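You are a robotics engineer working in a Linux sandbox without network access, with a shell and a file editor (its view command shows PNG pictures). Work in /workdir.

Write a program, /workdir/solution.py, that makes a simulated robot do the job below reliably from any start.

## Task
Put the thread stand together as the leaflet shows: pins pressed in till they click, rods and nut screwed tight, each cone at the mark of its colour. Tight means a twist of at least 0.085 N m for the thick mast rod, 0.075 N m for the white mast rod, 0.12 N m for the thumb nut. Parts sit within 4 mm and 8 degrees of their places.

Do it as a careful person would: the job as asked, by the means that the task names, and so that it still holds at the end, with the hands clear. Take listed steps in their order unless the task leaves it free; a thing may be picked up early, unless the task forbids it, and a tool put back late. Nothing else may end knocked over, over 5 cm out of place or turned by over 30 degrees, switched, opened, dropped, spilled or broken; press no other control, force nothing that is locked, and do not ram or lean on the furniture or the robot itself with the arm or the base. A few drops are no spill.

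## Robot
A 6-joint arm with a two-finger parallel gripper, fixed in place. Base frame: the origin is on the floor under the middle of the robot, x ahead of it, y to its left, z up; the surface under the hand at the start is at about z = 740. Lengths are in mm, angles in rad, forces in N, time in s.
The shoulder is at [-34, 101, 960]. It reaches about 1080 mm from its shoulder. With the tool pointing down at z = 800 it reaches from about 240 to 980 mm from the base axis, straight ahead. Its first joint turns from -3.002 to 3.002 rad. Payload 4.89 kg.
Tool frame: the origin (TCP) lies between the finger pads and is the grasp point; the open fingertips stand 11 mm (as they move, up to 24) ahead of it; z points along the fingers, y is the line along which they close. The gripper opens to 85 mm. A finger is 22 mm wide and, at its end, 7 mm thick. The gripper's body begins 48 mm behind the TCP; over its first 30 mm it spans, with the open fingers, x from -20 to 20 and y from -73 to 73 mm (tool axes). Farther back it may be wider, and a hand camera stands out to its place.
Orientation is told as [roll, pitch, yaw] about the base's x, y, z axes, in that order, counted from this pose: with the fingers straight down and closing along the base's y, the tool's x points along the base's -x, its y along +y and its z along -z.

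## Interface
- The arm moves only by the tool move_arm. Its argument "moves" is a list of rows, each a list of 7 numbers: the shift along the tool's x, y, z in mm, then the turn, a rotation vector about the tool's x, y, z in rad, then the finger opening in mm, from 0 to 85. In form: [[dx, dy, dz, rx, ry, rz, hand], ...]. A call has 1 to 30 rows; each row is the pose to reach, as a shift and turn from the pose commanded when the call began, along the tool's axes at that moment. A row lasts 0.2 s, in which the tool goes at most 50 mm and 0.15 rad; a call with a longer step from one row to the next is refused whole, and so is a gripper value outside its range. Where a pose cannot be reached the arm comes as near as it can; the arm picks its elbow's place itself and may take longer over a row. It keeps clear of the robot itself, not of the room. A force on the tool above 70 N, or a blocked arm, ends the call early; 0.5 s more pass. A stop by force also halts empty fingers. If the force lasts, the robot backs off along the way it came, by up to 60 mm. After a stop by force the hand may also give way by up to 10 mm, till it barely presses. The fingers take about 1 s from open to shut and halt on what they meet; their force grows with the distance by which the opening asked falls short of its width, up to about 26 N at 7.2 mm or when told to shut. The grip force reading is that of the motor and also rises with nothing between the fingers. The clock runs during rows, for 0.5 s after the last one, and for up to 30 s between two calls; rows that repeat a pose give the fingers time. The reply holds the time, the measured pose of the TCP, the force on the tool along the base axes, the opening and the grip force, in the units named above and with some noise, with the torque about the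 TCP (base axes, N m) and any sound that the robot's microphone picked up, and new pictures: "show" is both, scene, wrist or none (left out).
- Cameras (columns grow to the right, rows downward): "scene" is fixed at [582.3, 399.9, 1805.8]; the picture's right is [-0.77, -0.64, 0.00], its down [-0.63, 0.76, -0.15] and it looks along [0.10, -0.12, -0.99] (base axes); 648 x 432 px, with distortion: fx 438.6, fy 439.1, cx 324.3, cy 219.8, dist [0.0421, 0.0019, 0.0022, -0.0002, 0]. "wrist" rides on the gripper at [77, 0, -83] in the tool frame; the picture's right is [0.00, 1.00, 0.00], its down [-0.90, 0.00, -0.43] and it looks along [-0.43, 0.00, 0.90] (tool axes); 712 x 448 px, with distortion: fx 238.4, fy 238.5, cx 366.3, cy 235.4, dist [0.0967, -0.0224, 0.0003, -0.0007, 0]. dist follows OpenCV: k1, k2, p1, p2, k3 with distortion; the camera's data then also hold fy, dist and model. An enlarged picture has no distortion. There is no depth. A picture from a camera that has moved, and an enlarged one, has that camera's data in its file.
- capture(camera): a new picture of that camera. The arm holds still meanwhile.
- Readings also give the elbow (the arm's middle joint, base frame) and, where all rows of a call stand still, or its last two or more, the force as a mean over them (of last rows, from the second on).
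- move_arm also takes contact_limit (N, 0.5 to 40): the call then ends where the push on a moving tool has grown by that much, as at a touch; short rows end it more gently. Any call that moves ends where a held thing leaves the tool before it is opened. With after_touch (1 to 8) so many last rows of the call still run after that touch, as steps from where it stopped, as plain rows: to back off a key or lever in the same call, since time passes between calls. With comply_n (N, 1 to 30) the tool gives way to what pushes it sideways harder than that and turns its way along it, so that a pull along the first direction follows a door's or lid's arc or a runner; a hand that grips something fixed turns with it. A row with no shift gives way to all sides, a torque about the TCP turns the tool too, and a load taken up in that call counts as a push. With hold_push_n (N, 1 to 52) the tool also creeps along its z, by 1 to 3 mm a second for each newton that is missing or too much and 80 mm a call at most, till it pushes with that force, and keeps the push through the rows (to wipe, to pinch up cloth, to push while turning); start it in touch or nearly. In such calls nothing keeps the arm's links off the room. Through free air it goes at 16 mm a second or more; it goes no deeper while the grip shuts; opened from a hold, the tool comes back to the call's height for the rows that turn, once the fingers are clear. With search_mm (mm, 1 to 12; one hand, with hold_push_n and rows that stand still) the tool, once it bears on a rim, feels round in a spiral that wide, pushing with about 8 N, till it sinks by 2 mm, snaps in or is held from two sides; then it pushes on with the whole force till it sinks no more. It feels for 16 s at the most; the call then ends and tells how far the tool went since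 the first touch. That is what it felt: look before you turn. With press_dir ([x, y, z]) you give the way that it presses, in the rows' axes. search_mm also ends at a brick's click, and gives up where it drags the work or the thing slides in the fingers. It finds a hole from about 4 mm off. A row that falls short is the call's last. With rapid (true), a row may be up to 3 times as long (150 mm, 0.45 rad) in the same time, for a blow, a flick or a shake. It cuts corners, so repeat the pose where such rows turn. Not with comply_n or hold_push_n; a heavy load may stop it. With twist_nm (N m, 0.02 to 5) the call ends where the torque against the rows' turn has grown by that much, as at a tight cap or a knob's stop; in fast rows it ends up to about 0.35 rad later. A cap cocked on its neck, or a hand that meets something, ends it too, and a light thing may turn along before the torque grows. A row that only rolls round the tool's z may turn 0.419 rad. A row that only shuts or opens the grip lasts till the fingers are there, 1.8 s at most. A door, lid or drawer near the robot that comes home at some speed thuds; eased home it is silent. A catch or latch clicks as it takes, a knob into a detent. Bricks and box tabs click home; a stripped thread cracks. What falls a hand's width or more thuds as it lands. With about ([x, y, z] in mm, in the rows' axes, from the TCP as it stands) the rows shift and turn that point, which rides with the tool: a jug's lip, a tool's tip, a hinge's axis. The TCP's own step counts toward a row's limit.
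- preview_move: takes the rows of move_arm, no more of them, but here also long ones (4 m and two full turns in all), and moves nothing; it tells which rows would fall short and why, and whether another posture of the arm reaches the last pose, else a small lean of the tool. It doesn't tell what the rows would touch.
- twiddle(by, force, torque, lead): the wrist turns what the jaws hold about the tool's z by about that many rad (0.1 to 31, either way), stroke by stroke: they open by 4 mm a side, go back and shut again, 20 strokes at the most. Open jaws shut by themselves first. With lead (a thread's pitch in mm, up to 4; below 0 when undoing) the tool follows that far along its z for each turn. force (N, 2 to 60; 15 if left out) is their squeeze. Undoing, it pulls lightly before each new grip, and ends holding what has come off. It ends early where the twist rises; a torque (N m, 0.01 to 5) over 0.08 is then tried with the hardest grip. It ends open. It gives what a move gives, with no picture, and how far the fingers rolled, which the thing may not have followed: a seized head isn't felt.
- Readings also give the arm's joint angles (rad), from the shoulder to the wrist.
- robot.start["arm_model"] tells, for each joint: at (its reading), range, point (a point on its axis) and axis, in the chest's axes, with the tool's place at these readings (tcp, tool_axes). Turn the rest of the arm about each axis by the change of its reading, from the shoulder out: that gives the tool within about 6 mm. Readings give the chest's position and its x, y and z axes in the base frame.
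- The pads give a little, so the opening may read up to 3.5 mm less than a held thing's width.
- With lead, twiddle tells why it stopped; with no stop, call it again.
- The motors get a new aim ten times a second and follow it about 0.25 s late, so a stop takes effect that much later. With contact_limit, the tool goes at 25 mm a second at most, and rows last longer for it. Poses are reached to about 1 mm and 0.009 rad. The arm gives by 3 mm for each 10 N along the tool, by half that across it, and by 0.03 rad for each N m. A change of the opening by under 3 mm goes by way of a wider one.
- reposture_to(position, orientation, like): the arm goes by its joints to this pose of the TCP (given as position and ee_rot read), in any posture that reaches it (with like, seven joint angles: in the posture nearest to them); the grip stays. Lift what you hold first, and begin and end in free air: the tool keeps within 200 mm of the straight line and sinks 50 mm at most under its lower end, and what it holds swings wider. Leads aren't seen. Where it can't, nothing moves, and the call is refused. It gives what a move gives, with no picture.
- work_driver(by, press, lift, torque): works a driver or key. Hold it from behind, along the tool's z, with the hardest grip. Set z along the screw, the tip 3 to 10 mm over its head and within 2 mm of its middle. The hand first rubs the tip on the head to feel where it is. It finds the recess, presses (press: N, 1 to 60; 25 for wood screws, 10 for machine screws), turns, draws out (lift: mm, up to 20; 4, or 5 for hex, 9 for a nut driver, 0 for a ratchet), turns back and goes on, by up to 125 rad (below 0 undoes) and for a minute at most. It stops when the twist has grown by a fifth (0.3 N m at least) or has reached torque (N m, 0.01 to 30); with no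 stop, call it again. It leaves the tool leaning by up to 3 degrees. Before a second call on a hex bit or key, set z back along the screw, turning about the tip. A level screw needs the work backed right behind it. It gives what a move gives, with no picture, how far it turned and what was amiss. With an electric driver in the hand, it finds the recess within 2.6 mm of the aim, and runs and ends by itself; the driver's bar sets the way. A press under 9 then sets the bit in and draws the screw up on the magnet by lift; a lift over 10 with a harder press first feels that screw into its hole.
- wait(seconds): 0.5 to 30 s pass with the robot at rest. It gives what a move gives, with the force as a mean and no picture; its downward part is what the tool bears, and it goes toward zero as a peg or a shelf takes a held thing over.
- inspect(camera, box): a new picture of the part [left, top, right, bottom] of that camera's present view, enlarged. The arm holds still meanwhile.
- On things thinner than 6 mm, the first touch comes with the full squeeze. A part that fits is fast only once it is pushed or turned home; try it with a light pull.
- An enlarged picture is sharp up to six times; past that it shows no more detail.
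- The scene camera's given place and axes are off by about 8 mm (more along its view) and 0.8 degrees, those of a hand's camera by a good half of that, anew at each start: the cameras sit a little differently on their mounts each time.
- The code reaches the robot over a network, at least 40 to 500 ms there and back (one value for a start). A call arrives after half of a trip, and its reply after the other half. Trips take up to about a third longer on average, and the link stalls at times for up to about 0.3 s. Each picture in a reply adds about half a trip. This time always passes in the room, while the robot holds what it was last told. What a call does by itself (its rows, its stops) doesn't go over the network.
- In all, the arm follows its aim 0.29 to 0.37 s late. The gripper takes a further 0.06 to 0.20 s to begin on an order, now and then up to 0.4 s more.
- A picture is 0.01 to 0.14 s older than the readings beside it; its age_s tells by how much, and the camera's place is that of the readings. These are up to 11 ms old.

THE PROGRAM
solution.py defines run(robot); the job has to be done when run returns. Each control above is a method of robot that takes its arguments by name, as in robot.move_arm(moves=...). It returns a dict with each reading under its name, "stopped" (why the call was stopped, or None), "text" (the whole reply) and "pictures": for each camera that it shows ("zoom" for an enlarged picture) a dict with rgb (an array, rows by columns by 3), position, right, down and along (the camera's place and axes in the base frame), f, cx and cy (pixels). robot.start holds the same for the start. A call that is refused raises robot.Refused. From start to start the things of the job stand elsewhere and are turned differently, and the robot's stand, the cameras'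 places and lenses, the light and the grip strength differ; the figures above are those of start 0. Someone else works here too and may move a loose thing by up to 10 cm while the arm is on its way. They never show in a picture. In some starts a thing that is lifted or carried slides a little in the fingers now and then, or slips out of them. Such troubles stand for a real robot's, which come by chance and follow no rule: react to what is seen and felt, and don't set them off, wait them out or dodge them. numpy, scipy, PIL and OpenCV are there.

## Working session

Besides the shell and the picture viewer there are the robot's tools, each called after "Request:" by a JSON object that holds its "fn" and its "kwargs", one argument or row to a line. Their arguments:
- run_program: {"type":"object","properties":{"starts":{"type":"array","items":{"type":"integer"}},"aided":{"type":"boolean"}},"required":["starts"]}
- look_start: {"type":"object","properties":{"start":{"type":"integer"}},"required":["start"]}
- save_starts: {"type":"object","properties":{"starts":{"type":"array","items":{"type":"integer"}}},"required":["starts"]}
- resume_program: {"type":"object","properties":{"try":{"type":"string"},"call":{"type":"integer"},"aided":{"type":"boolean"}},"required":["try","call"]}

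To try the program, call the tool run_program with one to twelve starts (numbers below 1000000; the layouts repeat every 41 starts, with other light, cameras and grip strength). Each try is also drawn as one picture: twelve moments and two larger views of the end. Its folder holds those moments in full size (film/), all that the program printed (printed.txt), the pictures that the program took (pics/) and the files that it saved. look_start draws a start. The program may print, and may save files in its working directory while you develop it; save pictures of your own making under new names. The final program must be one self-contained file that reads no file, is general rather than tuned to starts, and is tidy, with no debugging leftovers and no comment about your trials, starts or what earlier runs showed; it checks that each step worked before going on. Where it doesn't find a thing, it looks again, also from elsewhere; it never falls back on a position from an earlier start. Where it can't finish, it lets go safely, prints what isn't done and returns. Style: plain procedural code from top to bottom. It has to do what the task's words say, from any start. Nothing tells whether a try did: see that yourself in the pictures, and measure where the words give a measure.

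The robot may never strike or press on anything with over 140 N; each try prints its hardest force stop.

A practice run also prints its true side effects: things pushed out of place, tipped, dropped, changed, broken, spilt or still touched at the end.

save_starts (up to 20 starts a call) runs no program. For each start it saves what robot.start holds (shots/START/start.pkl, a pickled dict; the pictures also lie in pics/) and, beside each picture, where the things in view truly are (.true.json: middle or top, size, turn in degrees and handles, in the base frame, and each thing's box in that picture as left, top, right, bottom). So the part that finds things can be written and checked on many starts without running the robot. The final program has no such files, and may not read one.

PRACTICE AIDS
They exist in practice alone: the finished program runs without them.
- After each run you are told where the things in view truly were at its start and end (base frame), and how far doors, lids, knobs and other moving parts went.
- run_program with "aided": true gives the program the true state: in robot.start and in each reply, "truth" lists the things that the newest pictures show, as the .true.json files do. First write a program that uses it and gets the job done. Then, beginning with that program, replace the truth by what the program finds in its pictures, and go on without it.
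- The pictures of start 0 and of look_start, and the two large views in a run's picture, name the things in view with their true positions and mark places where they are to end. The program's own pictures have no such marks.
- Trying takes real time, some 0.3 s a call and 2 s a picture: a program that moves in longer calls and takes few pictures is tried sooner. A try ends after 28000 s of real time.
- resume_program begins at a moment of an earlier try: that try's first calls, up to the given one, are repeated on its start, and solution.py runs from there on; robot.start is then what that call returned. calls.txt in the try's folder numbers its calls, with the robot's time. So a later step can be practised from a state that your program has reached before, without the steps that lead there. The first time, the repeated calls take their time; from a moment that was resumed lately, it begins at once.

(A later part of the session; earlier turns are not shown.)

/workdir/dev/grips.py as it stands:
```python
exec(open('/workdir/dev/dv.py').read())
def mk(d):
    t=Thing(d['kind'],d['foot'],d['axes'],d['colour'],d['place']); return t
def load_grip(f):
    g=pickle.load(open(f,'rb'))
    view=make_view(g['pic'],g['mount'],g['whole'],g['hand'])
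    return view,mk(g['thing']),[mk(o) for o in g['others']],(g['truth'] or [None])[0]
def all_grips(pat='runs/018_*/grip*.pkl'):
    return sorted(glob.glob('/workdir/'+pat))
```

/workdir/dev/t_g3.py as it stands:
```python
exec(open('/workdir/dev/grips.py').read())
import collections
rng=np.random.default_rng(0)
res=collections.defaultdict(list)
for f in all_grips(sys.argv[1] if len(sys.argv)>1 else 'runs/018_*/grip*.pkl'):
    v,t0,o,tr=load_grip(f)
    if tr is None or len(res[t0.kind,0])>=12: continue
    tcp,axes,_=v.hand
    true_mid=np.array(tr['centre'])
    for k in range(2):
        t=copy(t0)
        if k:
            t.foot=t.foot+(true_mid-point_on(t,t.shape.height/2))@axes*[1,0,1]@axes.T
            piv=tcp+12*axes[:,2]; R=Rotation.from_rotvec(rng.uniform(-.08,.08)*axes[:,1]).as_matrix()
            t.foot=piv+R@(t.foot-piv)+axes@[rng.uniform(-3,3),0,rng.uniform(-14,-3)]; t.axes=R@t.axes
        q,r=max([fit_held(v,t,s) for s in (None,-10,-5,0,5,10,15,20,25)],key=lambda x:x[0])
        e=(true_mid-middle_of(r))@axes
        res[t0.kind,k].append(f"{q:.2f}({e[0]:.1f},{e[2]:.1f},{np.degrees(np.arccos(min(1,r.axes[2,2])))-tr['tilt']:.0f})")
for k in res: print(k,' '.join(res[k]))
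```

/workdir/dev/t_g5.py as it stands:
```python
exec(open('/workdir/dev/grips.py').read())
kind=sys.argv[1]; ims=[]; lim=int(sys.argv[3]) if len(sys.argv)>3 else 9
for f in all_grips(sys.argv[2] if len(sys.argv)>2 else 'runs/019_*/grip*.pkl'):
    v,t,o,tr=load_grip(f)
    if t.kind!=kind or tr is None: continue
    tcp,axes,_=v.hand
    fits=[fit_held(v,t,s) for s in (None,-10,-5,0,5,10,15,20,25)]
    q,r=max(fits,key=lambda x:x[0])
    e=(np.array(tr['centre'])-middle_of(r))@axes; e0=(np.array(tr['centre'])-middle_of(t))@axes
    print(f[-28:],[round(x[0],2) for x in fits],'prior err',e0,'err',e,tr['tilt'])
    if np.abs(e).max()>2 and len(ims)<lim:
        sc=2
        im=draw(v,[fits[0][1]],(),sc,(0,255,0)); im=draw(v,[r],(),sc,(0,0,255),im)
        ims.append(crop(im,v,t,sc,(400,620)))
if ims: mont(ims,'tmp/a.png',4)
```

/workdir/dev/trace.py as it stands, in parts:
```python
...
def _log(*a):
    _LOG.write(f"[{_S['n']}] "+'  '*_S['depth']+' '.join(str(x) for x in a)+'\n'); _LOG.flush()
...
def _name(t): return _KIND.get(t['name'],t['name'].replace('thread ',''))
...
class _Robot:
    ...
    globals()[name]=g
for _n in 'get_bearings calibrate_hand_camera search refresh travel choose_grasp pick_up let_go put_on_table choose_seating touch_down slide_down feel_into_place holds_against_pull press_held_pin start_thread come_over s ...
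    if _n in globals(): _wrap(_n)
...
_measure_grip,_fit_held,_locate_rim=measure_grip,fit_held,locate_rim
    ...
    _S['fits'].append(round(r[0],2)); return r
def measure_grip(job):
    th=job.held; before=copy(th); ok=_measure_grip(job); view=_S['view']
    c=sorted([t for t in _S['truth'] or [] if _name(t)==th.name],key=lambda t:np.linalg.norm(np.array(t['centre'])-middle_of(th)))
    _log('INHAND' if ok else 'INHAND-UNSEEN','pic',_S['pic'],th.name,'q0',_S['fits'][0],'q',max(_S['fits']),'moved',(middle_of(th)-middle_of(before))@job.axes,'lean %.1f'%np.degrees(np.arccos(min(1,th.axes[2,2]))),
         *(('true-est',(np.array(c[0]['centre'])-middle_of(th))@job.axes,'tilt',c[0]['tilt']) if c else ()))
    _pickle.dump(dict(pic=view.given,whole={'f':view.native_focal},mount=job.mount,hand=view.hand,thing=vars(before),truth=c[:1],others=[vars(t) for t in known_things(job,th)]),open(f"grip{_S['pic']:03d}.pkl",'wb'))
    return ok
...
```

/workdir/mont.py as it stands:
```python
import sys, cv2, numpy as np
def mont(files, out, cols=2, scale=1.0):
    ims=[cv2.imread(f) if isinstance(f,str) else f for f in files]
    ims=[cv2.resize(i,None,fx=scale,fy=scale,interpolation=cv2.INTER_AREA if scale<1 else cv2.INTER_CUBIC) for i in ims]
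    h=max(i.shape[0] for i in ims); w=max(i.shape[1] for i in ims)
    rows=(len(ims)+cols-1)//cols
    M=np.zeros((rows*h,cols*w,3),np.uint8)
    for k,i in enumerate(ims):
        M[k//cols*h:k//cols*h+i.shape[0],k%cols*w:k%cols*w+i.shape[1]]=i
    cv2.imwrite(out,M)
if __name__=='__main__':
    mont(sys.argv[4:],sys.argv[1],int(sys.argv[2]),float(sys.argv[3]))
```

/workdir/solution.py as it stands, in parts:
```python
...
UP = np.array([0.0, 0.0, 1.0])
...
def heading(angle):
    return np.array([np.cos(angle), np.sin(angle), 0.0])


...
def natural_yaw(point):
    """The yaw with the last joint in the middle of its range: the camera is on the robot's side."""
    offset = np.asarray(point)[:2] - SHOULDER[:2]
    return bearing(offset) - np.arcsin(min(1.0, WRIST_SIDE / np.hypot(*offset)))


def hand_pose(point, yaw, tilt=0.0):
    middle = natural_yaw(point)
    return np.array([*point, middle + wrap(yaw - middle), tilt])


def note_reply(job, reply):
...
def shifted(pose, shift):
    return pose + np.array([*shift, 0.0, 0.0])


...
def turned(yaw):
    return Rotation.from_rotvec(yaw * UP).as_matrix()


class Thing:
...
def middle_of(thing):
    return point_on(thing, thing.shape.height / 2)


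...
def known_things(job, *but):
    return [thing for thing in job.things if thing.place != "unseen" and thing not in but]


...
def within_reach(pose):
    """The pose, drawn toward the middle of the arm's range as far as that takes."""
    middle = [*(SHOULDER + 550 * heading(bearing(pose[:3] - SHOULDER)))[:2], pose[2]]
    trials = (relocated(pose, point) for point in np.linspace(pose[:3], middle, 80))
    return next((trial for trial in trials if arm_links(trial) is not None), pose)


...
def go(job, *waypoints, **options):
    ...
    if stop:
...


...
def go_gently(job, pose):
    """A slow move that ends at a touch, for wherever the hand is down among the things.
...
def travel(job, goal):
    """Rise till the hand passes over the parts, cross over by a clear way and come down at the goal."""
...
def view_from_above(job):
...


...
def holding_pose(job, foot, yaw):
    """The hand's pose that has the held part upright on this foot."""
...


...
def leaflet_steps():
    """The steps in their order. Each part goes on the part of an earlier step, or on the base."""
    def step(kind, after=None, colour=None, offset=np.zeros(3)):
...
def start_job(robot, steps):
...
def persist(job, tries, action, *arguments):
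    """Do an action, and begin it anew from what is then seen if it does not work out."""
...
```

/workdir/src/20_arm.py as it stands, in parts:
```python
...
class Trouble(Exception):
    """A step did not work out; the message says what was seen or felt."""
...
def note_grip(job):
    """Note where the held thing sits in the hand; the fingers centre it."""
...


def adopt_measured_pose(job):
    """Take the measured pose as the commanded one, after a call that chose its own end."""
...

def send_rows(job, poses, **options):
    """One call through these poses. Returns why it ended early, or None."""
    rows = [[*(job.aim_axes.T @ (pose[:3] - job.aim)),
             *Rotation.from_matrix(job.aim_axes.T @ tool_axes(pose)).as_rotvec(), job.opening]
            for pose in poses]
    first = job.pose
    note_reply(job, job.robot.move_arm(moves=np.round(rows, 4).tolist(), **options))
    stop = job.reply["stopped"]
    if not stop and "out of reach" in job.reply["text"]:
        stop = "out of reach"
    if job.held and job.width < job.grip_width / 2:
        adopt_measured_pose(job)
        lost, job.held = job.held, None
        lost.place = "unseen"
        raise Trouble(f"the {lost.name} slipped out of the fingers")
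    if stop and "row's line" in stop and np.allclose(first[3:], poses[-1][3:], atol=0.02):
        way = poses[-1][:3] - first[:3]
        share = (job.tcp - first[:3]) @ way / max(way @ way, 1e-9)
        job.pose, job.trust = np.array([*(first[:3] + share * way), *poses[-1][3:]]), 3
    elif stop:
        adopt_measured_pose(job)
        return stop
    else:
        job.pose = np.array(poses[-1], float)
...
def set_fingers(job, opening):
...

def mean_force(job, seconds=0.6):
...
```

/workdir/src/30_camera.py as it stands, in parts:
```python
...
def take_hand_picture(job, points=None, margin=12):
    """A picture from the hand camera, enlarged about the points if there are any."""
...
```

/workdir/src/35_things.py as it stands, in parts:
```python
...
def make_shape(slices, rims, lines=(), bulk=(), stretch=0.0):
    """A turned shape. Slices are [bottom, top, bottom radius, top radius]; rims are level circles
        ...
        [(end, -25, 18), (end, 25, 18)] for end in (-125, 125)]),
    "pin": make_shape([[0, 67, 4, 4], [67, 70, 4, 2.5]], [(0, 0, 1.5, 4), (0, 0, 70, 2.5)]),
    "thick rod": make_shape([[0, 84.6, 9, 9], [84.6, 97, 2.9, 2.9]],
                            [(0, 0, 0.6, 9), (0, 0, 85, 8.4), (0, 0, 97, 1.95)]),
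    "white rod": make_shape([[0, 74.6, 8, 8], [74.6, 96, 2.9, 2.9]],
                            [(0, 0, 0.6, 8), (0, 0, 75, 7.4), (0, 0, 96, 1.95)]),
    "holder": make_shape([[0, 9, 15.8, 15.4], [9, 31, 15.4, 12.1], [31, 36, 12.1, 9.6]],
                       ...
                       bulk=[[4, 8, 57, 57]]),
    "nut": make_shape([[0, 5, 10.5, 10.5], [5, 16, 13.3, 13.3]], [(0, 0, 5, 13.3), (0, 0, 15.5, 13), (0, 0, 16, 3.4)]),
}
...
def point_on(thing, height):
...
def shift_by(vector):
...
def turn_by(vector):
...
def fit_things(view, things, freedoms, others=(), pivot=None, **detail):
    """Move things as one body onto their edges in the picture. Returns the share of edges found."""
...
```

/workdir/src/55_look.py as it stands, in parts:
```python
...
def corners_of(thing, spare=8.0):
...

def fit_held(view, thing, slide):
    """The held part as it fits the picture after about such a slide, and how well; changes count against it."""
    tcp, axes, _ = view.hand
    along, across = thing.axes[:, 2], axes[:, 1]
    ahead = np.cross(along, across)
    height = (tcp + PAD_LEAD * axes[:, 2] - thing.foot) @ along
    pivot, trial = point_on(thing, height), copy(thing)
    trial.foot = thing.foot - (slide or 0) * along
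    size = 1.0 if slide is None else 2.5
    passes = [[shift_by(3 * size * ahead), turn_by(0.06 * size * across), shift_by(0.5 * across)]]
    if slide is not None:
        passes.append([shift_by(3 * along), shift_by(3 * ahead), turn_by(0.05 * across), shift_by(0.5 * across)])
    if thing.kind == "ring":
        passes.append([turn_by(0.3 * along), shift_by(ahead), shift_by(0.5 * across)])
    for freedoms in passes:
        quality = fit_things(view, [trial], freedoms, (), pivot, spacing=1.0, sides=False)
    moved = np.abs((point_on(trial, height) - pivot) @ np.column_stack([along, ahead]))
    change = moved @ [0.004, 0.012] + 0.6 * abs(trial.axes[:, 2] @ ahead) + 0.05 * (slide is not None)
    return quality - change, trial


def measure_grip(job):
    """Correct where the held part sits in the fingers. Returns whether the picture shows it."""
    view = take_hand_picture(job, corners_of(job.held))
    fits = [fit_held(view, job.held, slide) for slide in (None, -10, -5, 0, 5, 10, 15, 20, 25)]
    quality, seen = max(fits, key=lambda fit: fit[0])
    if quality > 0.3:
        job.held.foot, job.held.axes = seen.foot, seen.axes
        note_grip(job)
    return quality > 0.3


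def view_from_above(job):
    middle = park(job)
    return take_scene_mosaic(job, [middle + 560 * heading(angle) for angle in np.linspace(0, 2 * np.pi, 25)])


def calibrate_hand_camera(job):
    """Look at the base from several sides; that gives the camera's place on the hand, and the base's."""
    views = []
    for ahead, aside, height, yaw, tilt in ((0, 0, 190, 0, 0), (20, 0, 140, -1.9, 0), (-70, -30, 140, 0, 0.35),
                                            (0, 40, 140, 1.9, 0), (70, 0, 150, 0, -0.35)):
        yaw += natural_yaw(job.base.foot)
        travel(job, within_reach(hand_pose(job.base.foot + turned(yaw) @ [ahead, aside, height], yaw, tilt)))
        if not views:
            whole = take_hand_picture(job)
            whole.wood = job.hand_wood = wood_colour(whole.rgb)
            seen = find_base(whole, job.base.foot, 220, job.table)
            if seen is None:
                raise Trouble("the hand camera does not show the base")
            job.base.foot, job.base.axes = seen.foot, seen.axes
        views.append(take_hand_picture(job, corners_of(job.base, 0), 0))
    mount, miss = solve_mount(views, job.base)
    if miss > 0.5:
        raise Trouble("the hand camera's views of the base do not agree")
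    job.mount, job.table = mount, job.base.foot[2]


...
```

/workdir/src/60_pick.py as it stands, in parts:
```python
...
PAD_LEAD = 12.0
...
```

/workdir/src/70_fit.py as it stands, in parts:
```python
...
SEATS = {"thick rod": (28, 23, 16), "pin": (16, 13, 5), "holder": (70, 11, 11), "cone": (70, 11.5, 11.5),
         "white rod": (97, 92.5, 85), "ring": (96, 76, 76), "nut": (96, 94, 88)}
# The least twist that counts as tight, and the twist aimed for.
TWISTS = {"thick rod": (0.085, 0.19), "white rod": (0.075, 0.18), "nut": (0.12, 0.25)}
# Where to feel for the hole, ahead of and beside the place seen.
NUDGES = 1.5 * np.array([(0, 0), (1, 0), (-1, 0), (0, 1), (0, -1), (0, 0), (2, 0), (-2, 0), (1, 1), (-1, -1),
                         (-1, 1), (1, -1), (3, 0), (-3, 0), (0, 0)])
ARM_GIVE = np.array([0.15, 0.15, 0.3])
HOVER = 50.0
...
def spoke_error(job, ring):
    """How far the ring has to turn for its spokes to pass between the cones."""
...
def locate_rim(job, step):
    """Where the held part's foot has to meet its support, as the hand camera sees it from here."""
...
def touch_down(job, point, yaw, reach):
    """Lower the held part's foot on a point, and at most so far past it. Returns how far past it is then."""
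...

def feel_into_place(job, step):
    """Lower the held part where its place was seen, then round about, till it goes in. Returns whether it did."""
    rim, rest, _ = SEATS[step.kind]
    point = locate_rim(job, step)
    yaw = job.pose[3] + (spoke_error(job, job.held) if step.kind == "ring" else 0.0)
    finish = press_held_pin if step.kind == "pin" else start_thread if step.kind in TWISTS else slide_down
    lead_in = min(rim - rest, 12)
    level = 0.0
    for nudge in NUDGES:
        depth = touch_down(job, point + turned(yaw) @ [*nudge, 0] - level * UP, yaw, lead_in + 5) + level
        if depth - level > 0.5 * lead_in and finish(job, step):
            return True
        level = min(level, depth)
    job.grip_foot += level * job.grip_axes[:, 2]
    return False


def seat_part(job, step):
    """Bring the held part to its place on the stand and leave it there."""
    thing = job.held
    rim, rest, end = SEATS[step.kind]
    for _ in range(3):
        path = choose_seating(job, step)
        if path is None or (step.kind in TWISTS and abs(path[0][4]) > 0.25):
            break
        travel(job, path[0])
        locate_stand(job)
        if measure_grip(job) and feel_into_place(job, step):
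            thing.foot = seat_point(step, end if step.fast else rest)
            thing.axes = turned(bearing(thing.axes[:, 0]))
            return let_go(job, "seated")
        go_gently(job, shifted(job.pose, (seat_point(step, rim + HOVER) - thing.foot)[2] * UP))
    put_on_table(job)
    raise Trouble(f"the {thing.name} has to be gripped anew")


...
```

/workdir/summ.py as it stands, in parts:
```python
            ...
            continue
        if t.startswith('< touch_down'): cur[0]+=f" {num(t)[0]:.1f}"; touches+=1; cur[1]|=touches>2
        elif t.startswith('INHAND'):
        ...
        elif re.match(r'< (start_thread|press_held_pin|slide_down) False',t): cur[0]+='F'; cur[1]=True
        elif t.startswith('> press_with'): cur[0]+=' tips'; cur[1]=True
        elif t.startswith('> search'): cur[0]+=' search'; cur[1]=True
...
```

```bash
cd /workdir && python3 summ.py 019 -t | grep "T0\|T-0" | cut -c1-300; grep -h "twid" runs/019_start4/trace.txt | cut -c1-330
```

```text
   19 thick rod: 2.0 5.6 T-0.00 T0.06 T0.15 T0.09 T0.26
   351 white rod: 1.3 1.5 1.1 1.4 2.1 2.0 -0.3 0.0 2.4F 1.1 5.5 T0.01 T0.19 T0.16 T0.15 T0.17 T0.10 T0.08 T0.05 T0.17 T0.22
   545 nut: [p99 mv-2.6,3.1 lean1.4 err2.7,-3.0 tilt1] 3.2 T0.01 T0.07 T0.10 T0.10 T0.11 T0.14 T0.14 T0.15 T0.15 T0.14 T0.15 T0.10 T0.15 T0.17 T0.16 T0.19 T0.21 T0.21 T0.23 T0.19 T0.25 T0.22 T0.21 T0.26
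   22 thick rod: 5.6 T-0.01 T0.10 T0.08 T0.14 T0.04 T0.10 T0.17 T0.13 T0.20
   458 white rod: 5.4 T-0.01 T0.08 T0.11 T0.11 T0.09 T0.09 T0.12 T0.13 T0.21
   608 nut: [p101 mv-3.2,3.6 lean2.5 err2.5,-3.9 tilt1] 2.8F 6.0 T0.00 T0.06 T0.07 T0.11 T0.13 T0.14 T0.13 T0.17 T0.17 T0.18 T0.19 T0.20 T0.21 T0.20 T0.18 T0.20 T0.21 T0.22 T0.21 T0.21 T0.22 T0.23 T0.22 T0.24 T0.22 T0.22 T0.23 T0.23 T0.23 T0.21 T0.23 T0.21 T0.23 T0.22 T0.22 T0.22 T0.22 T0.21 T0.20 T
   22 thick rod: 5.9 T0.01 T0.07 T0.13 T0.07 T0.19 T0.22
   351 white rod: 5.4 T0.01 T0.03 T0.23
   443 nut: [p94 mv-2.8,3.4 lean1.8 err2.3,-3.4 tilt0] 3.8 T-0.01 T0.08 T0.08 T0.10 T0.12 T0.13 T0.13 T0.16 T0.18 T0.17 T0.17 T0.18 T0.20 T0.18 T0.22 T0.20 T0.22 T0.21 T0.23 T0.23 T0.21 T0.23 T0.23 T0.22 T0.23 T0.23 T0.24 T0.22 T0.24
   23 thick rod: 5.7 T-0.01 T0.11 T0.14 T0.10 T0.09 T0.11 T0.09 T0.21
[58]     . twid 0 {'by': 25, 'force': 25, 'torque': 0.08, 'lead': 1.0} t=167.6 p=[677.1, 368.6, 828.0] F=[-0.08, 0.0, 0.35] Tz=-0.01 w=26.1  ['fingers rolled: 19.548', 'strokes: 7']
[59]     . twid 0 {'by': 25, 'force': 25, 'torque': 0.08, 'lead': 1.0} t=238.1 p=[677.0, 368.4, 828.0] F=[0.1, 0.06, 0.03] Tz=-0.02 w=26.1 the twist at the wrist rose to the torque asked for ['fingers rolled: 14.277', 'strokes: 7']
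[496]     . twid 0 {'by': 25, 'force': 25, 'torque': 0.08, 'lead': 1.0} t=1111.2 p=[681.6, 368.2, 907.2] F=[-0.1, 0.05, -0.05] Tz=0.0 w=24.4  ['fingers rolled: 19.548', 'strokes: 7']
[497]     . twid 0 {'by': 25, 'force': 25, 'torque': 0.08, 'lead': 1.0} t=1181.1 p=[681.3, 368.3, 905.8] F=[0.09, -0.05, 0.15] Tz=0.03 w=23.3 the twist at the wrist rose to the torque asked for ['fingers rolled: 14.277', 'strokes: 7']
[668]     . twid 0 {'by': 25, 'force': 25, 'torque': 0.08, 'lead': 1.0} t=1506.5 p=[681.6, 368.8, 960.7] F=[0.2, -0.15, 0.01] Tz=0.02 w=39.2  ['fingers rolled: 19.548', 'strokes: 7']
[669]     . twid 0 {'by': 25, 'force': 25, 'torque': 0.08, 'lead': 1.0} t=1580.3 p=[681.5, 368.0, 959.5] F=[-0.02, -0.04, 0.09] Tz=-0.02 w=38.6 the twist at the wrist rose to the torque asked for ['fingers rolled: 14.731', 'strokes: 7']
```

```bash
cd /workdir && python3 - <<'EOF'
import re
def sub(f,a,b):
    s=open(f).read(); assert s.count(a)==1,(f,a,s.count(a)); open(f,'w').write(s.replace(a,b))
f='src/35_things.py'
sub(f,'[67, 70, 4, 2.5]], [(0, 0, 1.5, 4), (0, 0, 70, 2.5)])','[67, 70, 4, 2.4]], [(0, 0, 1.5, 3.9), (0, 0, 70, 2.4)])')
sub(f,'(0, 0, 85, 8.4), (0, 0, 97, 1.95)])','(0, 0, 85, 8.25), (0, 0, 97, 1.8)])')
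sub(f,'(0, 0, 75, 7.4), (0, 0, 96, 1.95)])','(0, 0, 75, 7.25), (0, 0, 96, 1.8)])')
sub(f,'''make_shape([[0, 5, 10.5, 10.5], [5, 16, 13.3, 13.3]], [(0, 0, 5, 13.3), (0, 0, 15.5, 13), (0, 0, 16, 3.4)]),''',
'''make_shape([[0, 5, 10.5, 10.5], [5, 15, 12.9, 12.9], [15, 16, 12.9, 11.8]],
                      [(0, 0, 5, 12.85), (0, 0, 16, 11.8), (0, 0, 16, 3.35)]),''')
f='src/20_arm.py'
sub(f,'''    if job.held and job.width < job.grip_width / 2:
        adopt_measured_pose(job)
        lost, job.held = job.held, None
        lost.place = "unseen"
        raise Trouble(f"the {lost.name} slipped out of the fingers")
''','''    if job.held and (job.width < job.grip_width / 2 or "left the tool" in (stop or "")):
        adopt_measured_pose(job)
        check_held(job)
''')
sub(f,'''def send_rows(job, poses, **options):''','''def check_held(job):
    """Raise if the fingers have shut on nothing."""
    mean_force(job, 1.0)
    if job.width < job.grip_width / 2:
        lost, job.held = job.held, None
        lost.place = "unseen"
        set_fingers(job, 20)
        raise Trouble(f"the {lost.name} slipped out of the fingers")


def send_rows(job, poses, **options):''')
f='src/55_look.py'
s=open(f).read()
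a=s.index('def fit_held'); b=s.index('def view_from_above')
s=s[:a]+'''def fit_held(view, thing, slide):
    """The held part as it fits the picture after about such a slide, and how well; changes count against it."""
    tcp, axes, _ = view.hand
    along, across = thing.axes[:, 2], axes[:, 1]
    ahead = np.cross(along, across)
    height = (tcp + PAD_LEAD * axes[:, 2] - thing.foot) @ along
    pivot, trial = point_on(thing, height), copy(thing)
    trial.foot = thing.foot - (slide or 0) * along
    if slide is None:
        shift, lean, further = shift_by(3.5 * ahead), turn_by(0.07 * across), [shift_by(0.5 * across)]
    else:
        shift, lean = shift_by(3 * along), turn_by(0.2 * across)
        further = [shift_by(0.5 * across), shift_by(0.3 * ahead)]
    passes = [[shift, lean, *further], [shift_by(across), shift, lean]]
    if thing.kind == "ring":
        passes.append([turn_by(0.3 * along), shift_by(ahead), shift_by(0.5 * across)])
    for freedoms in passes:
        quality = fit_things(view, [trial], freedoms, (), pivot, spacing=1.0, sides=False)
    moved = np.abs((point_on(trial, height) - pivot) @ np.column_stack([along, ahead]))
    change = moved @ [0.003, 0.02] + 0.6 * abs(trial.axes[:, 2] @ ahead) + 0.05 * (slide is not None)
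    return quality - change, trial


def measure_grip(job, slides=range(-15, 30, 5)):
    """Correct where the held part sits in the fingers. Returns whether the picture shows it."""
    view = take_hand_picture(job, corners_of(job.held))
    quality, seen = max((fit_held(view, job.held, slide) for slide in (None, *slides)), key=lambda fit: fit[0])
    if quality > 0.3:
        job.held.foot, job.held.axes = seen.foot, seen.axes
        note_grip(job)
    return quality > 0.3


'''+s[b:]
open(f,'w').write(s)
sub(f,'''(0, 40, 140, 1.9, 0), (70, 0, 150, 0, -0.35)):''','''(0, 40, 140, 1.9, 0), (70, 0, 150, 0, -0.35), (25, 0, 70, 1.5, 0),
                                            (25, 0, 70, -1.5, 0)):''')
EOF
sed -i 's/for s in (None,-10,-5,0,5,10,15,20,25)/for s in (None,*range(-15,30,5))/' dev/t_g3.py dev/t_g5.py
sed -i 's/rng.uniform(-3,3),0,rng/rng.uniform(-1,1),0,rng/; s/>=12/>=16/' dev/t_g3.py
python3 dev/t_g3.py 'runs/019_*/grip*.pkl'
```

```text
('thick rod', 0) 0.87(0.7,0.1,0) 0.97(-0.7,-0.4,0) 0.95(-0.7,-0.0,0) 0.87(-1.5,-0.8,0)
('thick rod', 1) 0.77(0.1,1.0,0) 0.87(-0.1,-1.0,0) 0.85(-0.5,-0.2,0) 0.67(-0.3,-2.1,0)
('pin', 0) 0.89(1.3,0.2,0) 0.78(-1.0,6.6,3) 0.98(0.8,1.0,0) 0.96(-0.0,-0.3,1) 0.93(-1.9,1.3,1) 0.96(-1.0,0.1,0) 0.97(0.3,0.9,0) 0.68(-0.2,4.5,2) 0.97(-0.0,0.7,0) 0.91(-0.4,-0.6,0) 0.94(0.7,-0.7,0) 0.47(0.9,0.2,3) 0.56(5.3,5.7,-23) 0.42(15.5,-0.7,-42) 0.47(16.9,-1.0,-45)
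('pin', 1) 0.85(-1.2,3.9,2) 0.87(-1.8,8.0,2) 0.80(-1.3,4.1,1) 0.88(0.2,-0.6,0) 0.81(-0.2,-1.0,0) 0.85(-0.3,-0.7,0) 0.91(0.1,1.1,1) 0.88(-0.2,1.4,1) 0.87(0.4,0.1,0) 0.85(0.2,-1.5,0) 0.86(0.4,-0.3,0) 0.43(0.0,28.5,1) 0.55(-0.6,7.8,-29) 0.43(-0.7,8.8,-47) 0.54(-0.9,12.1,-50)
('holder', 0) 0.93(1.9,0.4,0) 0.92(0.9,0.2,1) 0.92(1.5,0.2,0) 0.94(-0.0,0.3,1) 0.97(-0.7,-0.7,1) 0.93(0.5,-0.7,1) 0.87(0.4,1.0,1) 0.78(0.7,0.2,0) 0.93(-0.3,0.4,-1)
('holder', 1) 0.82(1.1,1.5,0) 0.84(0.2,1.1,1) 0.83(1.0,0.8,1) 0.85(0.1,0.1,1) 0.87(0.6,-2.3,0) 0.65(-4.7,3.7,1) 0.64(-1.7,2.1,2) 0.66(-1.7,2.2,1) 0.90(-2.3,3.2,0)
('cone', 0) 0.90(-0.3,0.9,0) 0.94(0.5,1.0,0) 0.94(0.3,0.1,0) 0.96(-0.8,-0.0,0) 0.96(-0.7,-0.5,0) 0.90(-0.3,-0.7,0) 0.96(0.2,0.1,0) 0.95(0.0,0.3,0) 0.96(0.1,0.8,0)
('cone', 1) 0.68(-2.3,2.2,1) 0.88(0.2,1.2,0) 0.80(0.2,0.1,0) 0.83(-0.2,-0.8,0) 0.88(-0.0,-1.3,0) 0.84(-0.3,-0.8,0) 0.77(-0.6,1.0,0) 0.80(-0.3,0.5,0) 0.89(0.4,0.3,0)
('white rod', 0) 0.91(0.7,0.5,0) 0.95(-0.5,-0.1,0) 0.90(-0.6,0.4,0)
('white rod', 1) 0.81(-0.1,1.4,0) 0.84(-4.2,3.6,3) 0.80(-0.3,0.1,0)
('ring', 0) 0.65(1.6,0.1,1) 0.64(-0.1,-0.9,2) 0.67(-0.0,-0.5,1)
('ring', 1) 0.47(0.7,0.3,0) 0.62(-0.4,-1.4,1) 0.60(0.6,-0.8,1)
('nut', 0) 0.94(0.8,0.0,-1) 0.94(-0.3,-0.3,-1) 0.94(-0.1,0.1,0)
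('nut', 1) 0.89(-0.5,1.9,-0) 0.89(-0.3,-0.3,-1) 0.89(-0.4,0.4,0)
```

```bash
cd /workdir && python3 - <<'EOF'
def sub(f,a,b):
    s=open(f).read(); assert s.count(a)==1,(f,a,s.count(a)); open(f,'w').write(s.replace(a,b))
f='src/70_fit.py'
s=open(f).read()
a=s.index('def feel_into_place'); b=s.index('def seat_part')
s=s[:a]+'''def gauge_grip(job, point, yaw):
    """Touch the held part down beside its hole; that tells how far it stands out of the fingers.
    Returns whether the picture agrees."""
    aside = max(6.0, 0.6 * job.held.shape.slices[0, 2]) * heading(yaw + np.pi / 2)
    shortfall = touch_down(job, point + aside, yaw, 14)
    job.grip_foot += shortfall * job.grip_axes[:, 2]
    go(job, shifted(job.pose, 4 * UP), step=2.0)
    go_gently(job, holding_pose(job, point + (12 if abs(shortfall) < 1 else HOVER) * UP, yaw))
    return abs(shortfall) < 1 or measure_grip(job, slides=())


def follow_chamfer(job, level):
    """Press the held part lightly on the hole's edge and yield to it, till its foot is below the level."""
    for _ in range(6):
        if job.held.foot[2] < level:
            break
        go(job, shifted(job.pose, (mean_force(job) - 5 * UP) * 0.25), step=0.8)


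def feel_into_place(job, step):
    """Lower the held part where its place was seen, then round about, till it goes in. Returns whether it did."""
    rim, rest, _ = SEATS[step.kind]
    point = locate_rim(job, step)
    yaw = job.pose[3] + (spoke_error(job, job.held) if step.kind == "ring" else 0.0)
    if step.kind != "cone" and not gauge_grip(job, point, yaw):
        return False
    finish = press_held_pin if step.kind == "pin" else start_thread if step.kind in TWISTS else slide_down
    inside = min(0.7 * (rim - rest), 8)
    for nudge in NUDGES:
        depth = touch_down(job, point + turned(yaw) @ [*nudge, 0], yaw, inside + 7)
        if depth < -2.5:
            job.grip_foot += max(depth, -20) * job.grip_axes[:, 2]
            return False
        if depth > 0.5:
            follow_chamfer(job, point[2] - inside)
        if job.held.foot[2] < point[2] - inside:
            return finish(job, step)
    return False


'''+s[b:]
open(f,'w').write(s)
sub(f,'"nut": (0.12, 0.25)}','"nut": (0.12, 0.19)}')
sub(f,'''(0, 0), (1, 0), (-1, 0), (0, 1), (0, -1), (0, 0), (2, 0), (-2, 0), (1, 1), (-1, -1),
                         (-1, 1), (1, -1), (3, 0), (-3, 0), (0, 0)])''','''(0, 0), (1, 0), (-1, 0), (0, 1), (0, -1), (2, 0), (-2, 0), (1, 1), (-1, -1),
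                         (-1, 1), (1, -1), (3, 0), (-3, 0)])''')
f='dev/trace.py'
sub(f,'def measure_grip(job):\n    th=job.held; before=copy(th); ok=_measure_grip(job)','def measure_grip(job,**k):\n    th=job.held; before=copy(th); ok=_measure_grip(job,**k)')
sub(f,"press_with_fingertips find_lying","press_with_fingertips gauge_grip follow_chamfer")
sub('summ.py',"touches>2","touches>2")
sub('summ.py',"        elif t.startswith('> press_with')","        elif t.startswith('> follow_ch'): cur[0]+='c' if float(cur[0].split()[-1])<3.6 else ''\n        elif t.startswith('> press_with')")
EOF
cat > dev/drops.py <<'EOF'


# ======== data collection: drop every part somewhere on its way and photograph it
def _shots(job, name, at, tag):
    out={'name':name,'drop':at,'mount':job.mount,'scene_mount':job.scene_mount,'table':job.table,'wood':job.hand_wood,'views':[],
         'things':[vars(t) for t in known_things(job)],'whole':{'f':job.hand_picture['f']}}
    job.robot.wait(seconds=6)
    travel(job, within_reach(hand_pose([*at[:2], job.table + 230], natural_yaw(at))))
    v=take_hand_picture(job); tr=_S['truth']; out['views'].append((v.given,v.hand))
    job.robot.capture(camera='scene'); tr=tr+_S['truth']
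    known=[middle_of(t) for t in known_things(job) if t.name==name]
    c=[t for t in tr if _name(t)==name and all(np.linalg.norm(np.array(t['centre'])-k)>6 for k in known)]
    out['truth']=c[0] if c else None
    _log('NOTE',name,'dropped at',at,'->',c[:1] and (c[0]['centre'],c[0]['tilt'],c[0]['yaw']),'dist',c and np.hypot(*(c[0]['centre']-at)[:2]).round())
    if c:
        mid=np.array(c[0]['centre']); box=[mid+[x,y,0] for x in (-55,55) for y in (-55,55)]
        for yaw in (1.6,-1.6):
            yaw+=natural_yaw(mid)
            try: travel(job, within_reach(hand_pose([*(mid-30*heading(yaw))[:2], job.table + 150], yaw)))
            except Trouble: continue
            v=take_hand_picture(job,box,0); out['views'].append((v.given,v.hand))
    _pickle.dump(out,open(f'drop{tag:02d}.pkl','wb'))
def _collect(robot):
    steps=leaflet_steps(); job=start_job(robot,steps); persist(job,3,get_bearings)
    rng=np.random.default_rng(int(abs(job.base.foot[0])*1000))
    names=['pin','thick rod','holder','red cone','nut','pin','white rod','holder','green cone','ring']
    for i,name in enumerate(names):
        th=[t for t in job.things if t.name==name and t.place=='loose']
        if not th: continue
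        th=th[0]
        try:
            src=th.foot.copy(); persist(job,2,pick_up,th)
            at=src+rng.uniform(0.3,1.0)*(job.base.foot-src); at[2]=job.table+rng.uniform(70,120)
            travel(job,holding_pose(job,at,job.pose[3]))
            job.held=None; th.place='unseen'
            job.opening=job.grip_width+5; note_reply(job,job.robot.move_arm(moves=[[k*a,k*b,0,0,0,0,job.opening] for a,b in [rng.uniform(-5,5,2)] for k in (1,2,3,4)])); adopt_measured_pose(job)
            job.things.remove(th); set_fingers(job,85)
            _shots(job,name,at,i)
        except Trouble as e:
            _log('NOTE',name,e)
            if job.held: job.held=None; set_fingers(job,85)
    v=view_from_above(job); job.robot.capture(camera='scene')
    _pickle.dump(dict(pic=v.given,scene_mount=job.scene_mount,whole={'f':v.native_focal},truth=_S['truth'],table=job.table,base=job.base.foot),open('mosaic.pkl','wb'))
def run(robot):
    try: _collect(_Robot(robot))
    except Exception: _log(_tb.format_exc()); raise
EOF
cat build.sh; ./build.sh dev/trace.py && cat dev/drops.py >> solution.py && python3 -c "import solution"
```

```text
#!/bin/sh
cd /workdir && cat src/*.py "$@" > solution.py && python3 -m py_compile solution.py && wc -l solution.py
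1677 solution.py
```

Request:
{"fn": "run_program", "kwargs": {
  "starts": [7,8,9],
  "aided": true
}}

```text
start 7: the program ran to its end; ended at 593 s after 257 calls; force stops 0; side effects: none; picture: runs/020_start7/film.png
truly, at the start (base frame, mm): thread stand base middle [642.0, 263.0, 754.0], turned -99.0 degrees; cone holder middle [481.0, 355.0, 758.0], turned 147.0 degrees; red thread cone middle [902.0, 495.0, 782.0], turned 162.0 degrees; cone holder middle [692.0, 506.0, 758.0], turned -115.0 degrees; green thread cone middle [827.0, 387.0, 782.0], turned -122.0 degrees; cone holder middle [556.0, 605.0, 758.0], turned 8.0 degrees; blue thread cone middle [605.0, 476.0, 782.0], turned 120.0 degrees; thread guide ring middle [371.0, 14.0, 746.0], turned -52.0 degrees; spool pin middle [550.0, 121.0, 780.0], turned -106.0 degrees; spool pin middle [593.0, 109.0, 780.0], turned -106.0 degrees; thick mast rod middle [646.0, 94.0, 793.0], turned -106.0 degrees; white mast rod middle [699.0, 79.0, 793.0], turned -106.0 degrees; thumb nut middle [837.0, -22.0, 748.0], turned -155.0 degrees
truly, at the end (base frame, mm): thread stand base middle [642.0, 263.0, 754.0], turned -99.0 degrees; cone holder middle [588.0, 294.0, 774.0], turned 125.0 degrees; red thread cone middle [647.0, 274.0, 798.0], turned 157.0 degrees; cone holder middle [658.0, 331.0, 774.0], turned -125.0 degrees; green thread cone middle [774.0, 368.0, 762.0], turned 149.0 degrees; cone holder middle [556.0, 605.0, 758.0], turned 8.0 degrees; blue thread cone middle [605.0, 476.0, 782.0], turned 120.0 degrees; thread guide ring middle [529.0, 167.0, 761.0], turned -48.0 degrees; spool pin middle [583.0, 211.0, 791.0], turned -105.0 degrees; spool pin middle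 [597.0, 199.0, 791.0], turned -106.0 degrees; spool pin middle [593.0, 110.0, 780.0], turned -106.0 degrees; thick mast rod middle [645.0, 213.0, 804.0], turned -131.0 degrees; white mast rod middle [584.0, 234.0, 764.0], turned -87.0 degrees; thumb nut middle [661.0, 238.0, 766.0], turned -179.0 degrees; pink kit box right front ear middle [484.0, -159.0, 741.0], turned to -0.0 degrees (shut 90.0, open 0.0); pink kit box wall top middle [587.0, -150.0, 741.0], turned to -0.0 degrees (shut 90.0, open 0.0)
truly, parts that move: pink kit box inner wall turns from 90 (shut) to 0 (open) degrees: 0 at the start, 0 to 0 on the way, 0 at the end; pink kit box left front ear turns from 90 (shut) to 0 (open) degrees: -0 at the start, -0 to -0 on the way, -0 at the end; pink kit box wall top turns from 90 (shut) to 0 (open) degrees: -0 at the start, -0 to -0 on the way, -0 at the end; pink kit box front wall turns from 90 (shut) to 0 (open) degrees: -0 at the start, -0 to -0 on the way, -0 at the end; pink kit box left side turns from 90 (shut) to 0 (open) degrees: -0 at the start, -0 to -0 on the way, -0 at the end; pink kit box right front ear turns from 90 (shut) to 0 (open) degrees: -0 at the start, -0 to -0 on the way, -0 at the end; pink kit box right side turns from 90 (shut) to 0 (open) degrees: -0 at the start, -0 to -0 on the way, -0 at the end

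start 8: the program ran to its end; ended at 547 s after 256 calls; force stops 0; side effects: ts cone1 on the floor; picture: runs/020_start8/film.png
truly, at the start (base frame, mm): thread stand base middle [565.0, -235.0, 754.0], turned 72.0 degrees; cone holder middle [916.0, -320.0, 758.0], turned 47.0 degrees; red thread cone middle [798.0, -297.0, 782.0], turned -105.0 degrees; cone holder middle [866.0, -227.0, 758.0], turned 108.0 degrees; green thread cone middle [777.0, -438.0, 782.0], turned -23.0 degrees; cone holder middle [773.0, -82.0, 758.0], turned -156.0 degrees; blue thread cone middle [753.0, -165.0, 782.0], turned 122.0 degrees; thread guide ring middle [354.0, -360.0, 746.0], turned -165.0 degrees; spool pin middle [517.0, -427.0, 780.0], turned -158.0 degrees; spool pin middle [534.0, -468.0, 780.0], turned -158.0 degrees; spool pin middle [550.0, -510.0, 780.0], turned -158.0 degrees; thick mast rod middle [571.0, -561.0, 793.0], turned -158.0 degrees; white mast rod middle [591.0, -612.0, 793.0], turned -158.0 degrees; thumb nut middle [554.0, -693.0, 748.0], turned -171.0 degrees
truly, at the end (base frame, mm): thread stand base middle [565.0, -235.0, 754.0], turned 72.0 degrees; cone holder middle [748.0, -282.0, 758.0], turned 31.0 degrees; red thread cone middle [617.0, -251.0, 798.0], turned -106.0 degrees; cone holder middle [725.0, -110.0, 754.0], turned 175.0 degrees; green thread cone middle [335.0, 73.0, 22.0], turned 146.0 degrees; cone holder middle [773.0, -82.0, 758.0], turned -156.0 degrees; blue thread cone middle [753.0, -165.0, 782.0], turned 122.0 degrees; thread guide ring middle [460.0, -295.0, 751.0], turned -153.0 degrees; spool pin middle [529.0, -365.0, 775.0], turned 156.0 degrees; spool pin middle [546.0,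 -376.0, 775.0], turned 158.0 degrees; spool pin middle [550.0, -510.0, 780.0], turned -158.0 degrees; thick mast rod middle [568.0, -434.0, 788.0], turned 165.0 degrees; white mast rod middle [586.0, -383.0, 748.0], turned -168.0 degrees; thumb nut middle [573.0, -262.0, 769.0], turned 157.0 degrees; pink kit box right front ear middle [230.0, -605.0, 741.0], turned to -0.0 degrees (shut 90.0, open 0.0); pink kit box right side middle [147.0, -665.0, 741.0], turned to -0.0 degrees (shut 90.0, open 0.0)
truly, parts that move: pink kit box inner wall turns from 90 (shut) to 0 (open) degrees: 0 at the start, 0 to 0 on the way, 0 at the end; pink kit box wall top turns from 90 (shut) to 0 (open) degrees: -0 at the start, -0 to -0 on the way, -0 at the end; pink kit box left front ear turns from 90 (shut) to 0 (open) degrees: -0 at the start, -0 to -0 on the way, -0 at the end; pink kit box front wall turns from 90 (shut) to 0 (open) degrees: -0 at the start, -0 to -0 on the way, -0 at the end; pink kit box right front ear turns from 90 (shut) to 0 (open) degrees: -0 at the start, -0 to -0 on the way, -0 at the end; pink kit box right side turns from 90 (shut) to 0 (open) degrees: -0 at the start, -0 to -0 on the way, -0 at the end

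start 9: the program ran to its end; ended at 562 s after 257 calls; force stops 0; side effects: none; picture: runs/020_start9/film.png
truly, at the start (base frame, mm): thread stand base middle [725.0, 363.0, 754.0], turned -97.0 degrees; cone holder middle [755.0, 594.0, 758.0], turned -18.0 degrees; red thread cone middle [676.0, 622.0, 782.0], turned 145.0 degrees; cone holder middle [886.0, 538.0, 758.0], turned -4.0 degrees; green thread cone middle [939.0, 486.0, 782.0], turned -119.0 degrees; cone holder middle [641.0, 524.0, 758.0], turned -77.0 degrees; blue thread cone middle [500.0, 564.0, 782.0], turned -77.0 degrees; thread guide ring middle [541.0, 132.0, 746.0], turned 146.0 degrees; spool pin middle [608.0, 230.0, 780.0], turned -125.0 degrees; spool pin middle [645.0, 204.0, 780.0], turned -125.0 degrees; spool pin middle [682.0, 178.0, 780.0], turned -125.0 degrees; thick mast rod middle [727.0, 147.0, 793.0], turned -125.0 degrees; white mast rod middle [772.0, 115.0, 793.0], turned -125.0 degrees; thumb nut middle [894.0, 54.0, 748.0], turned -108.0 degrees; pink kit box inner wall middle [662.0, -53.0, 741.0], turned to 0.0 degrees (shut 90.0, open 0.0); pink kit box right front ear middle [555.0, -88.0, 741.0], turned to -0.0 degrees (shut 90.0, open 0.0)
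truly, at the end (base frame, mm): thread stand base middle [725.0, 363.0, 754.0], turned -97.0 degrees; cone holder middle [743.0, 498.0, 758.0], turned -20.0 degrees; red thread cone middle [712.0, 427.0, 798.0], turned 156.0 degrees; cone holder middle [782.0, 481.0, 758.0], turned -45.0 degrees; green thread cone middle [841.0, 371.0, 762.0], turned -176.0 degrees; cone holder middle [641.0, 524.0, 758.0], turned -77.0 degrees; blue thread cone middle [500.0, 564.0, 782.0], turned -77.0 degrees; thread guide ring middle [745.0, 362.0, 762.0], turned 150.0 degrees; spool pin middle [644.0, 271.0, 775.0], turned -125.0 degrees; spool pin middle [672.0, 262.0, 775.0], turned -149.0 degrees; spool pin middle [681.0, 179.0, 780.0], turned -125.0 degrees; thick mast rod middle [730.0, 218.0, 756.0], turned -175.0 degrees; white mast rod middle [759.0, 194.0, 788.0], turned -135.0 degrees; thumb nut middle [728.0, 289.0, 764.0], turned 53.0 degrees; doll sash middle [329.0, -588.0, 744.0], turned -99.0 degrees; pink kit box right lid wing middle [518.0, -387.0, 741.0], turned to 0.0 degrees (shut 90.0, open 0.0)
truly, parts that move: pink kit box inner wall turns from 90 (shut) to 0 (open) degrees: 0 at the start, 0 to 0 on the way, 0 at the end; pink kit box right front ear turns from 90 (shut) to 0 (open) degrees: -0 at the start, -0 to -0 on the way, -0 at the end; pink kit box wall top turns from 90 (shut) to 0 (open) degrees: -0 at the start, -0 to -0 on the way, -0 at the end; pink kit box left front ear turns from 90 (shut) to 0 (open) degrees: -0 at the start, -0 to -0 on the way, -0 at the end; pink kit box front wall turns from 90 (shut) to 0 (open) degrees: -0 at the start, -0 to -0 on the way, -0 at the end; pink kit box right lid wing turns from 90 (shut) to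 0 (open) degrees: 0 at the start, 0 to 0 on the way, 0 at the end
```

```bash
cd /workdir && grep -h NOTE runs/020_*/trace.txt | cut -c1-150; python3 - <<'EOF'
import pickle,cv2,numpy as np
from mont import mont
ims=[]
for s in (7,8,9):
    d=pickle.load(open(f'runs/020_start{s}/mosaic.pkl','rb')); im=d['pic']['rgb'][...,::-1]
    p=d['pic']; ax=np.stack([p['right'],p['down'],p['along']],1); l=(d['base']-p['position'])@ax; c=l[:2]/l[2]*p['f']+[p['cx'],p['cy']]
    im=np.clip((im/255.)**0.75*290,0,255).astype(np.uint8)
    ims.append(cv2.getRectSubPix(im,(620,620),(float(c[0]),float(c[1]))))
mont(ims,'tmp/a.png',3)
EOF
```

```text
[46] NOTE pin dropped at [585.2 210.7 856. ] -> ([583.0, 211.0, 791.0], 0, -105.0) dist 2.0
[67] NOTE thick rod dropped at [642.4 216.5 839.8] -> ([645.0, 213.0, 804.0], 0, -131.0) dist 4.0
[89] NOTE holder dropped at [587.9 295.9 853.9] -> ([588.0, 294.0, 774.0], 0, 125.0) dist 2.0
[109] NOTE red cone dropped at [649.9 270.3 855.1] -> ([648.0, 273.0, 798.0], 0, 157.0) dist 3.0
[132] NOTE nut dropped at [662.6 232.4 837.4] -> ([667.0, 242.0, 764.0], 0, -171.0) dist 11.0
[153] NOTE pin dropped at [598.6 197.2 811.1] -> ([583.0, 211.0, 791.0], 0, -105.0) dist 21.0
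[174] NOTE white rod dropped at [649.5 239.6 819.9] -> ([584.0, 234.0, 764.0], 91, -87.0) dist 66.0
[197] NOTE holder dropped at [657.1 331.7 849.7] -> ([588.0, 294.0, 774.0], 0, 125.0) dist 79.0
[217] NOTE green cone dropped at [655.2 272.  853. ] -> ([774.0, 368.0, 762.0], 94, 149.0) dist 153.0
[241] NOTE ring dropped at [528.1 161.6 815.5] -> ([529.0, 167.0, 761.0], 24, -48.0) dist 5.0
[46] NOTE pin dropped at [ 531.6 -368.3  859.2] -> ([529.0, -365.0, 775.0], 0, 156.0) dist 4.0
[67] NOTE thick rod dropped at [ 568.2 -433.7  848.4] -> ([568.0, -434.0, 788.0], 0, 165.0) dist 0.0
[89] NOTE holder dropped at [ 682.9 -232.7  852. ] -> ([725.0, -110.0, 754.0], 98, 175.0) dist 130.0
[110] NOTE red cone dropped at [ 615.9 -248.8  838.7] -> ([617.0, -251.0, 798.0], 0, -106.0) dist 2.0
[134] NOTE nut dropped at [ 565.5 -246.1  837.8] -> ([554.0, -254.0, 769.0], 90, 157.0) dist 14.0
[156] NOTE pin dropped at [ 546.4 -375.4  841.8] -> ([529.0, -365.0, 775.0], 0, 156.0) dist 20.0
[177] NOTE white rod dropped at [ 572.2 -328.6  843.3] -> ([586.0, -383.0, 748.0], 90, -168.0) dist 56.0
[201] NOTE holder dropped at [ 748.5 -279.7  819.2] -> ([748.0, -282.0, 758.0], 0, 31.0) dist 2.0
[219] NOTE green cone the hand met something on its way
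[240] NOTE ring dropped at [ 451.7 -301.9  833.1] -> ([460.0, -295.0, 751.0], 11, -153.0) dist 11.0
[43] NOTE pin dropped at [644.9 270.1 820.7] -> ([644.0, 271.0, 775.0], 0, -125.0) dist 1.0
[64] NOTE thick rod dropped at [726.4 278.4 834.5] -> ([726.0, 277.0, 804.0], 0, -142.0) dist 1.0
[88] NOTE holder dropped at [806.8 453.2 810.2] -> ([782.0, 481.0, 758.0], 0, -45.0) dist 37.0
[109] NOTE red cone dropped at [716.7 407.7 816.5] -> ([717.0, 406.0, 798.0], 0, 146.0) dist 2.0
[133] NOTE nut dropped at [746.7 324.  814.6] -> ([728.0, 289.0, 764.0], 180, 53.0) dist 40.0
[154] NOTE pin dropped at [672.5 258.9 831.1] -> ([644.0, 271.0, 775.0], 0, -125.0) dist 31.0
[175] NOTE white rod dropped at [757.9 195.6 835.7] -> ([759.0, 194.0, 788.0], 0, -135.0) dist 2.0
[199] NOTE holder dropped at [742.7 500.1 810.6] -> ([743.0, 498.0, 758.0], 0, -20.0) dist 2.0
[220] NOTE green cone dropped at [834.3 426.8 817.1] -> ([841.0, 371.0, 762.0], 94, -176.0) dist 56.0
[243] NOTE ring dropped at [722.7 360.6 835.6] -> ([745.0, 362.0, 762.0], 0, 150.0) dist 22.0
```

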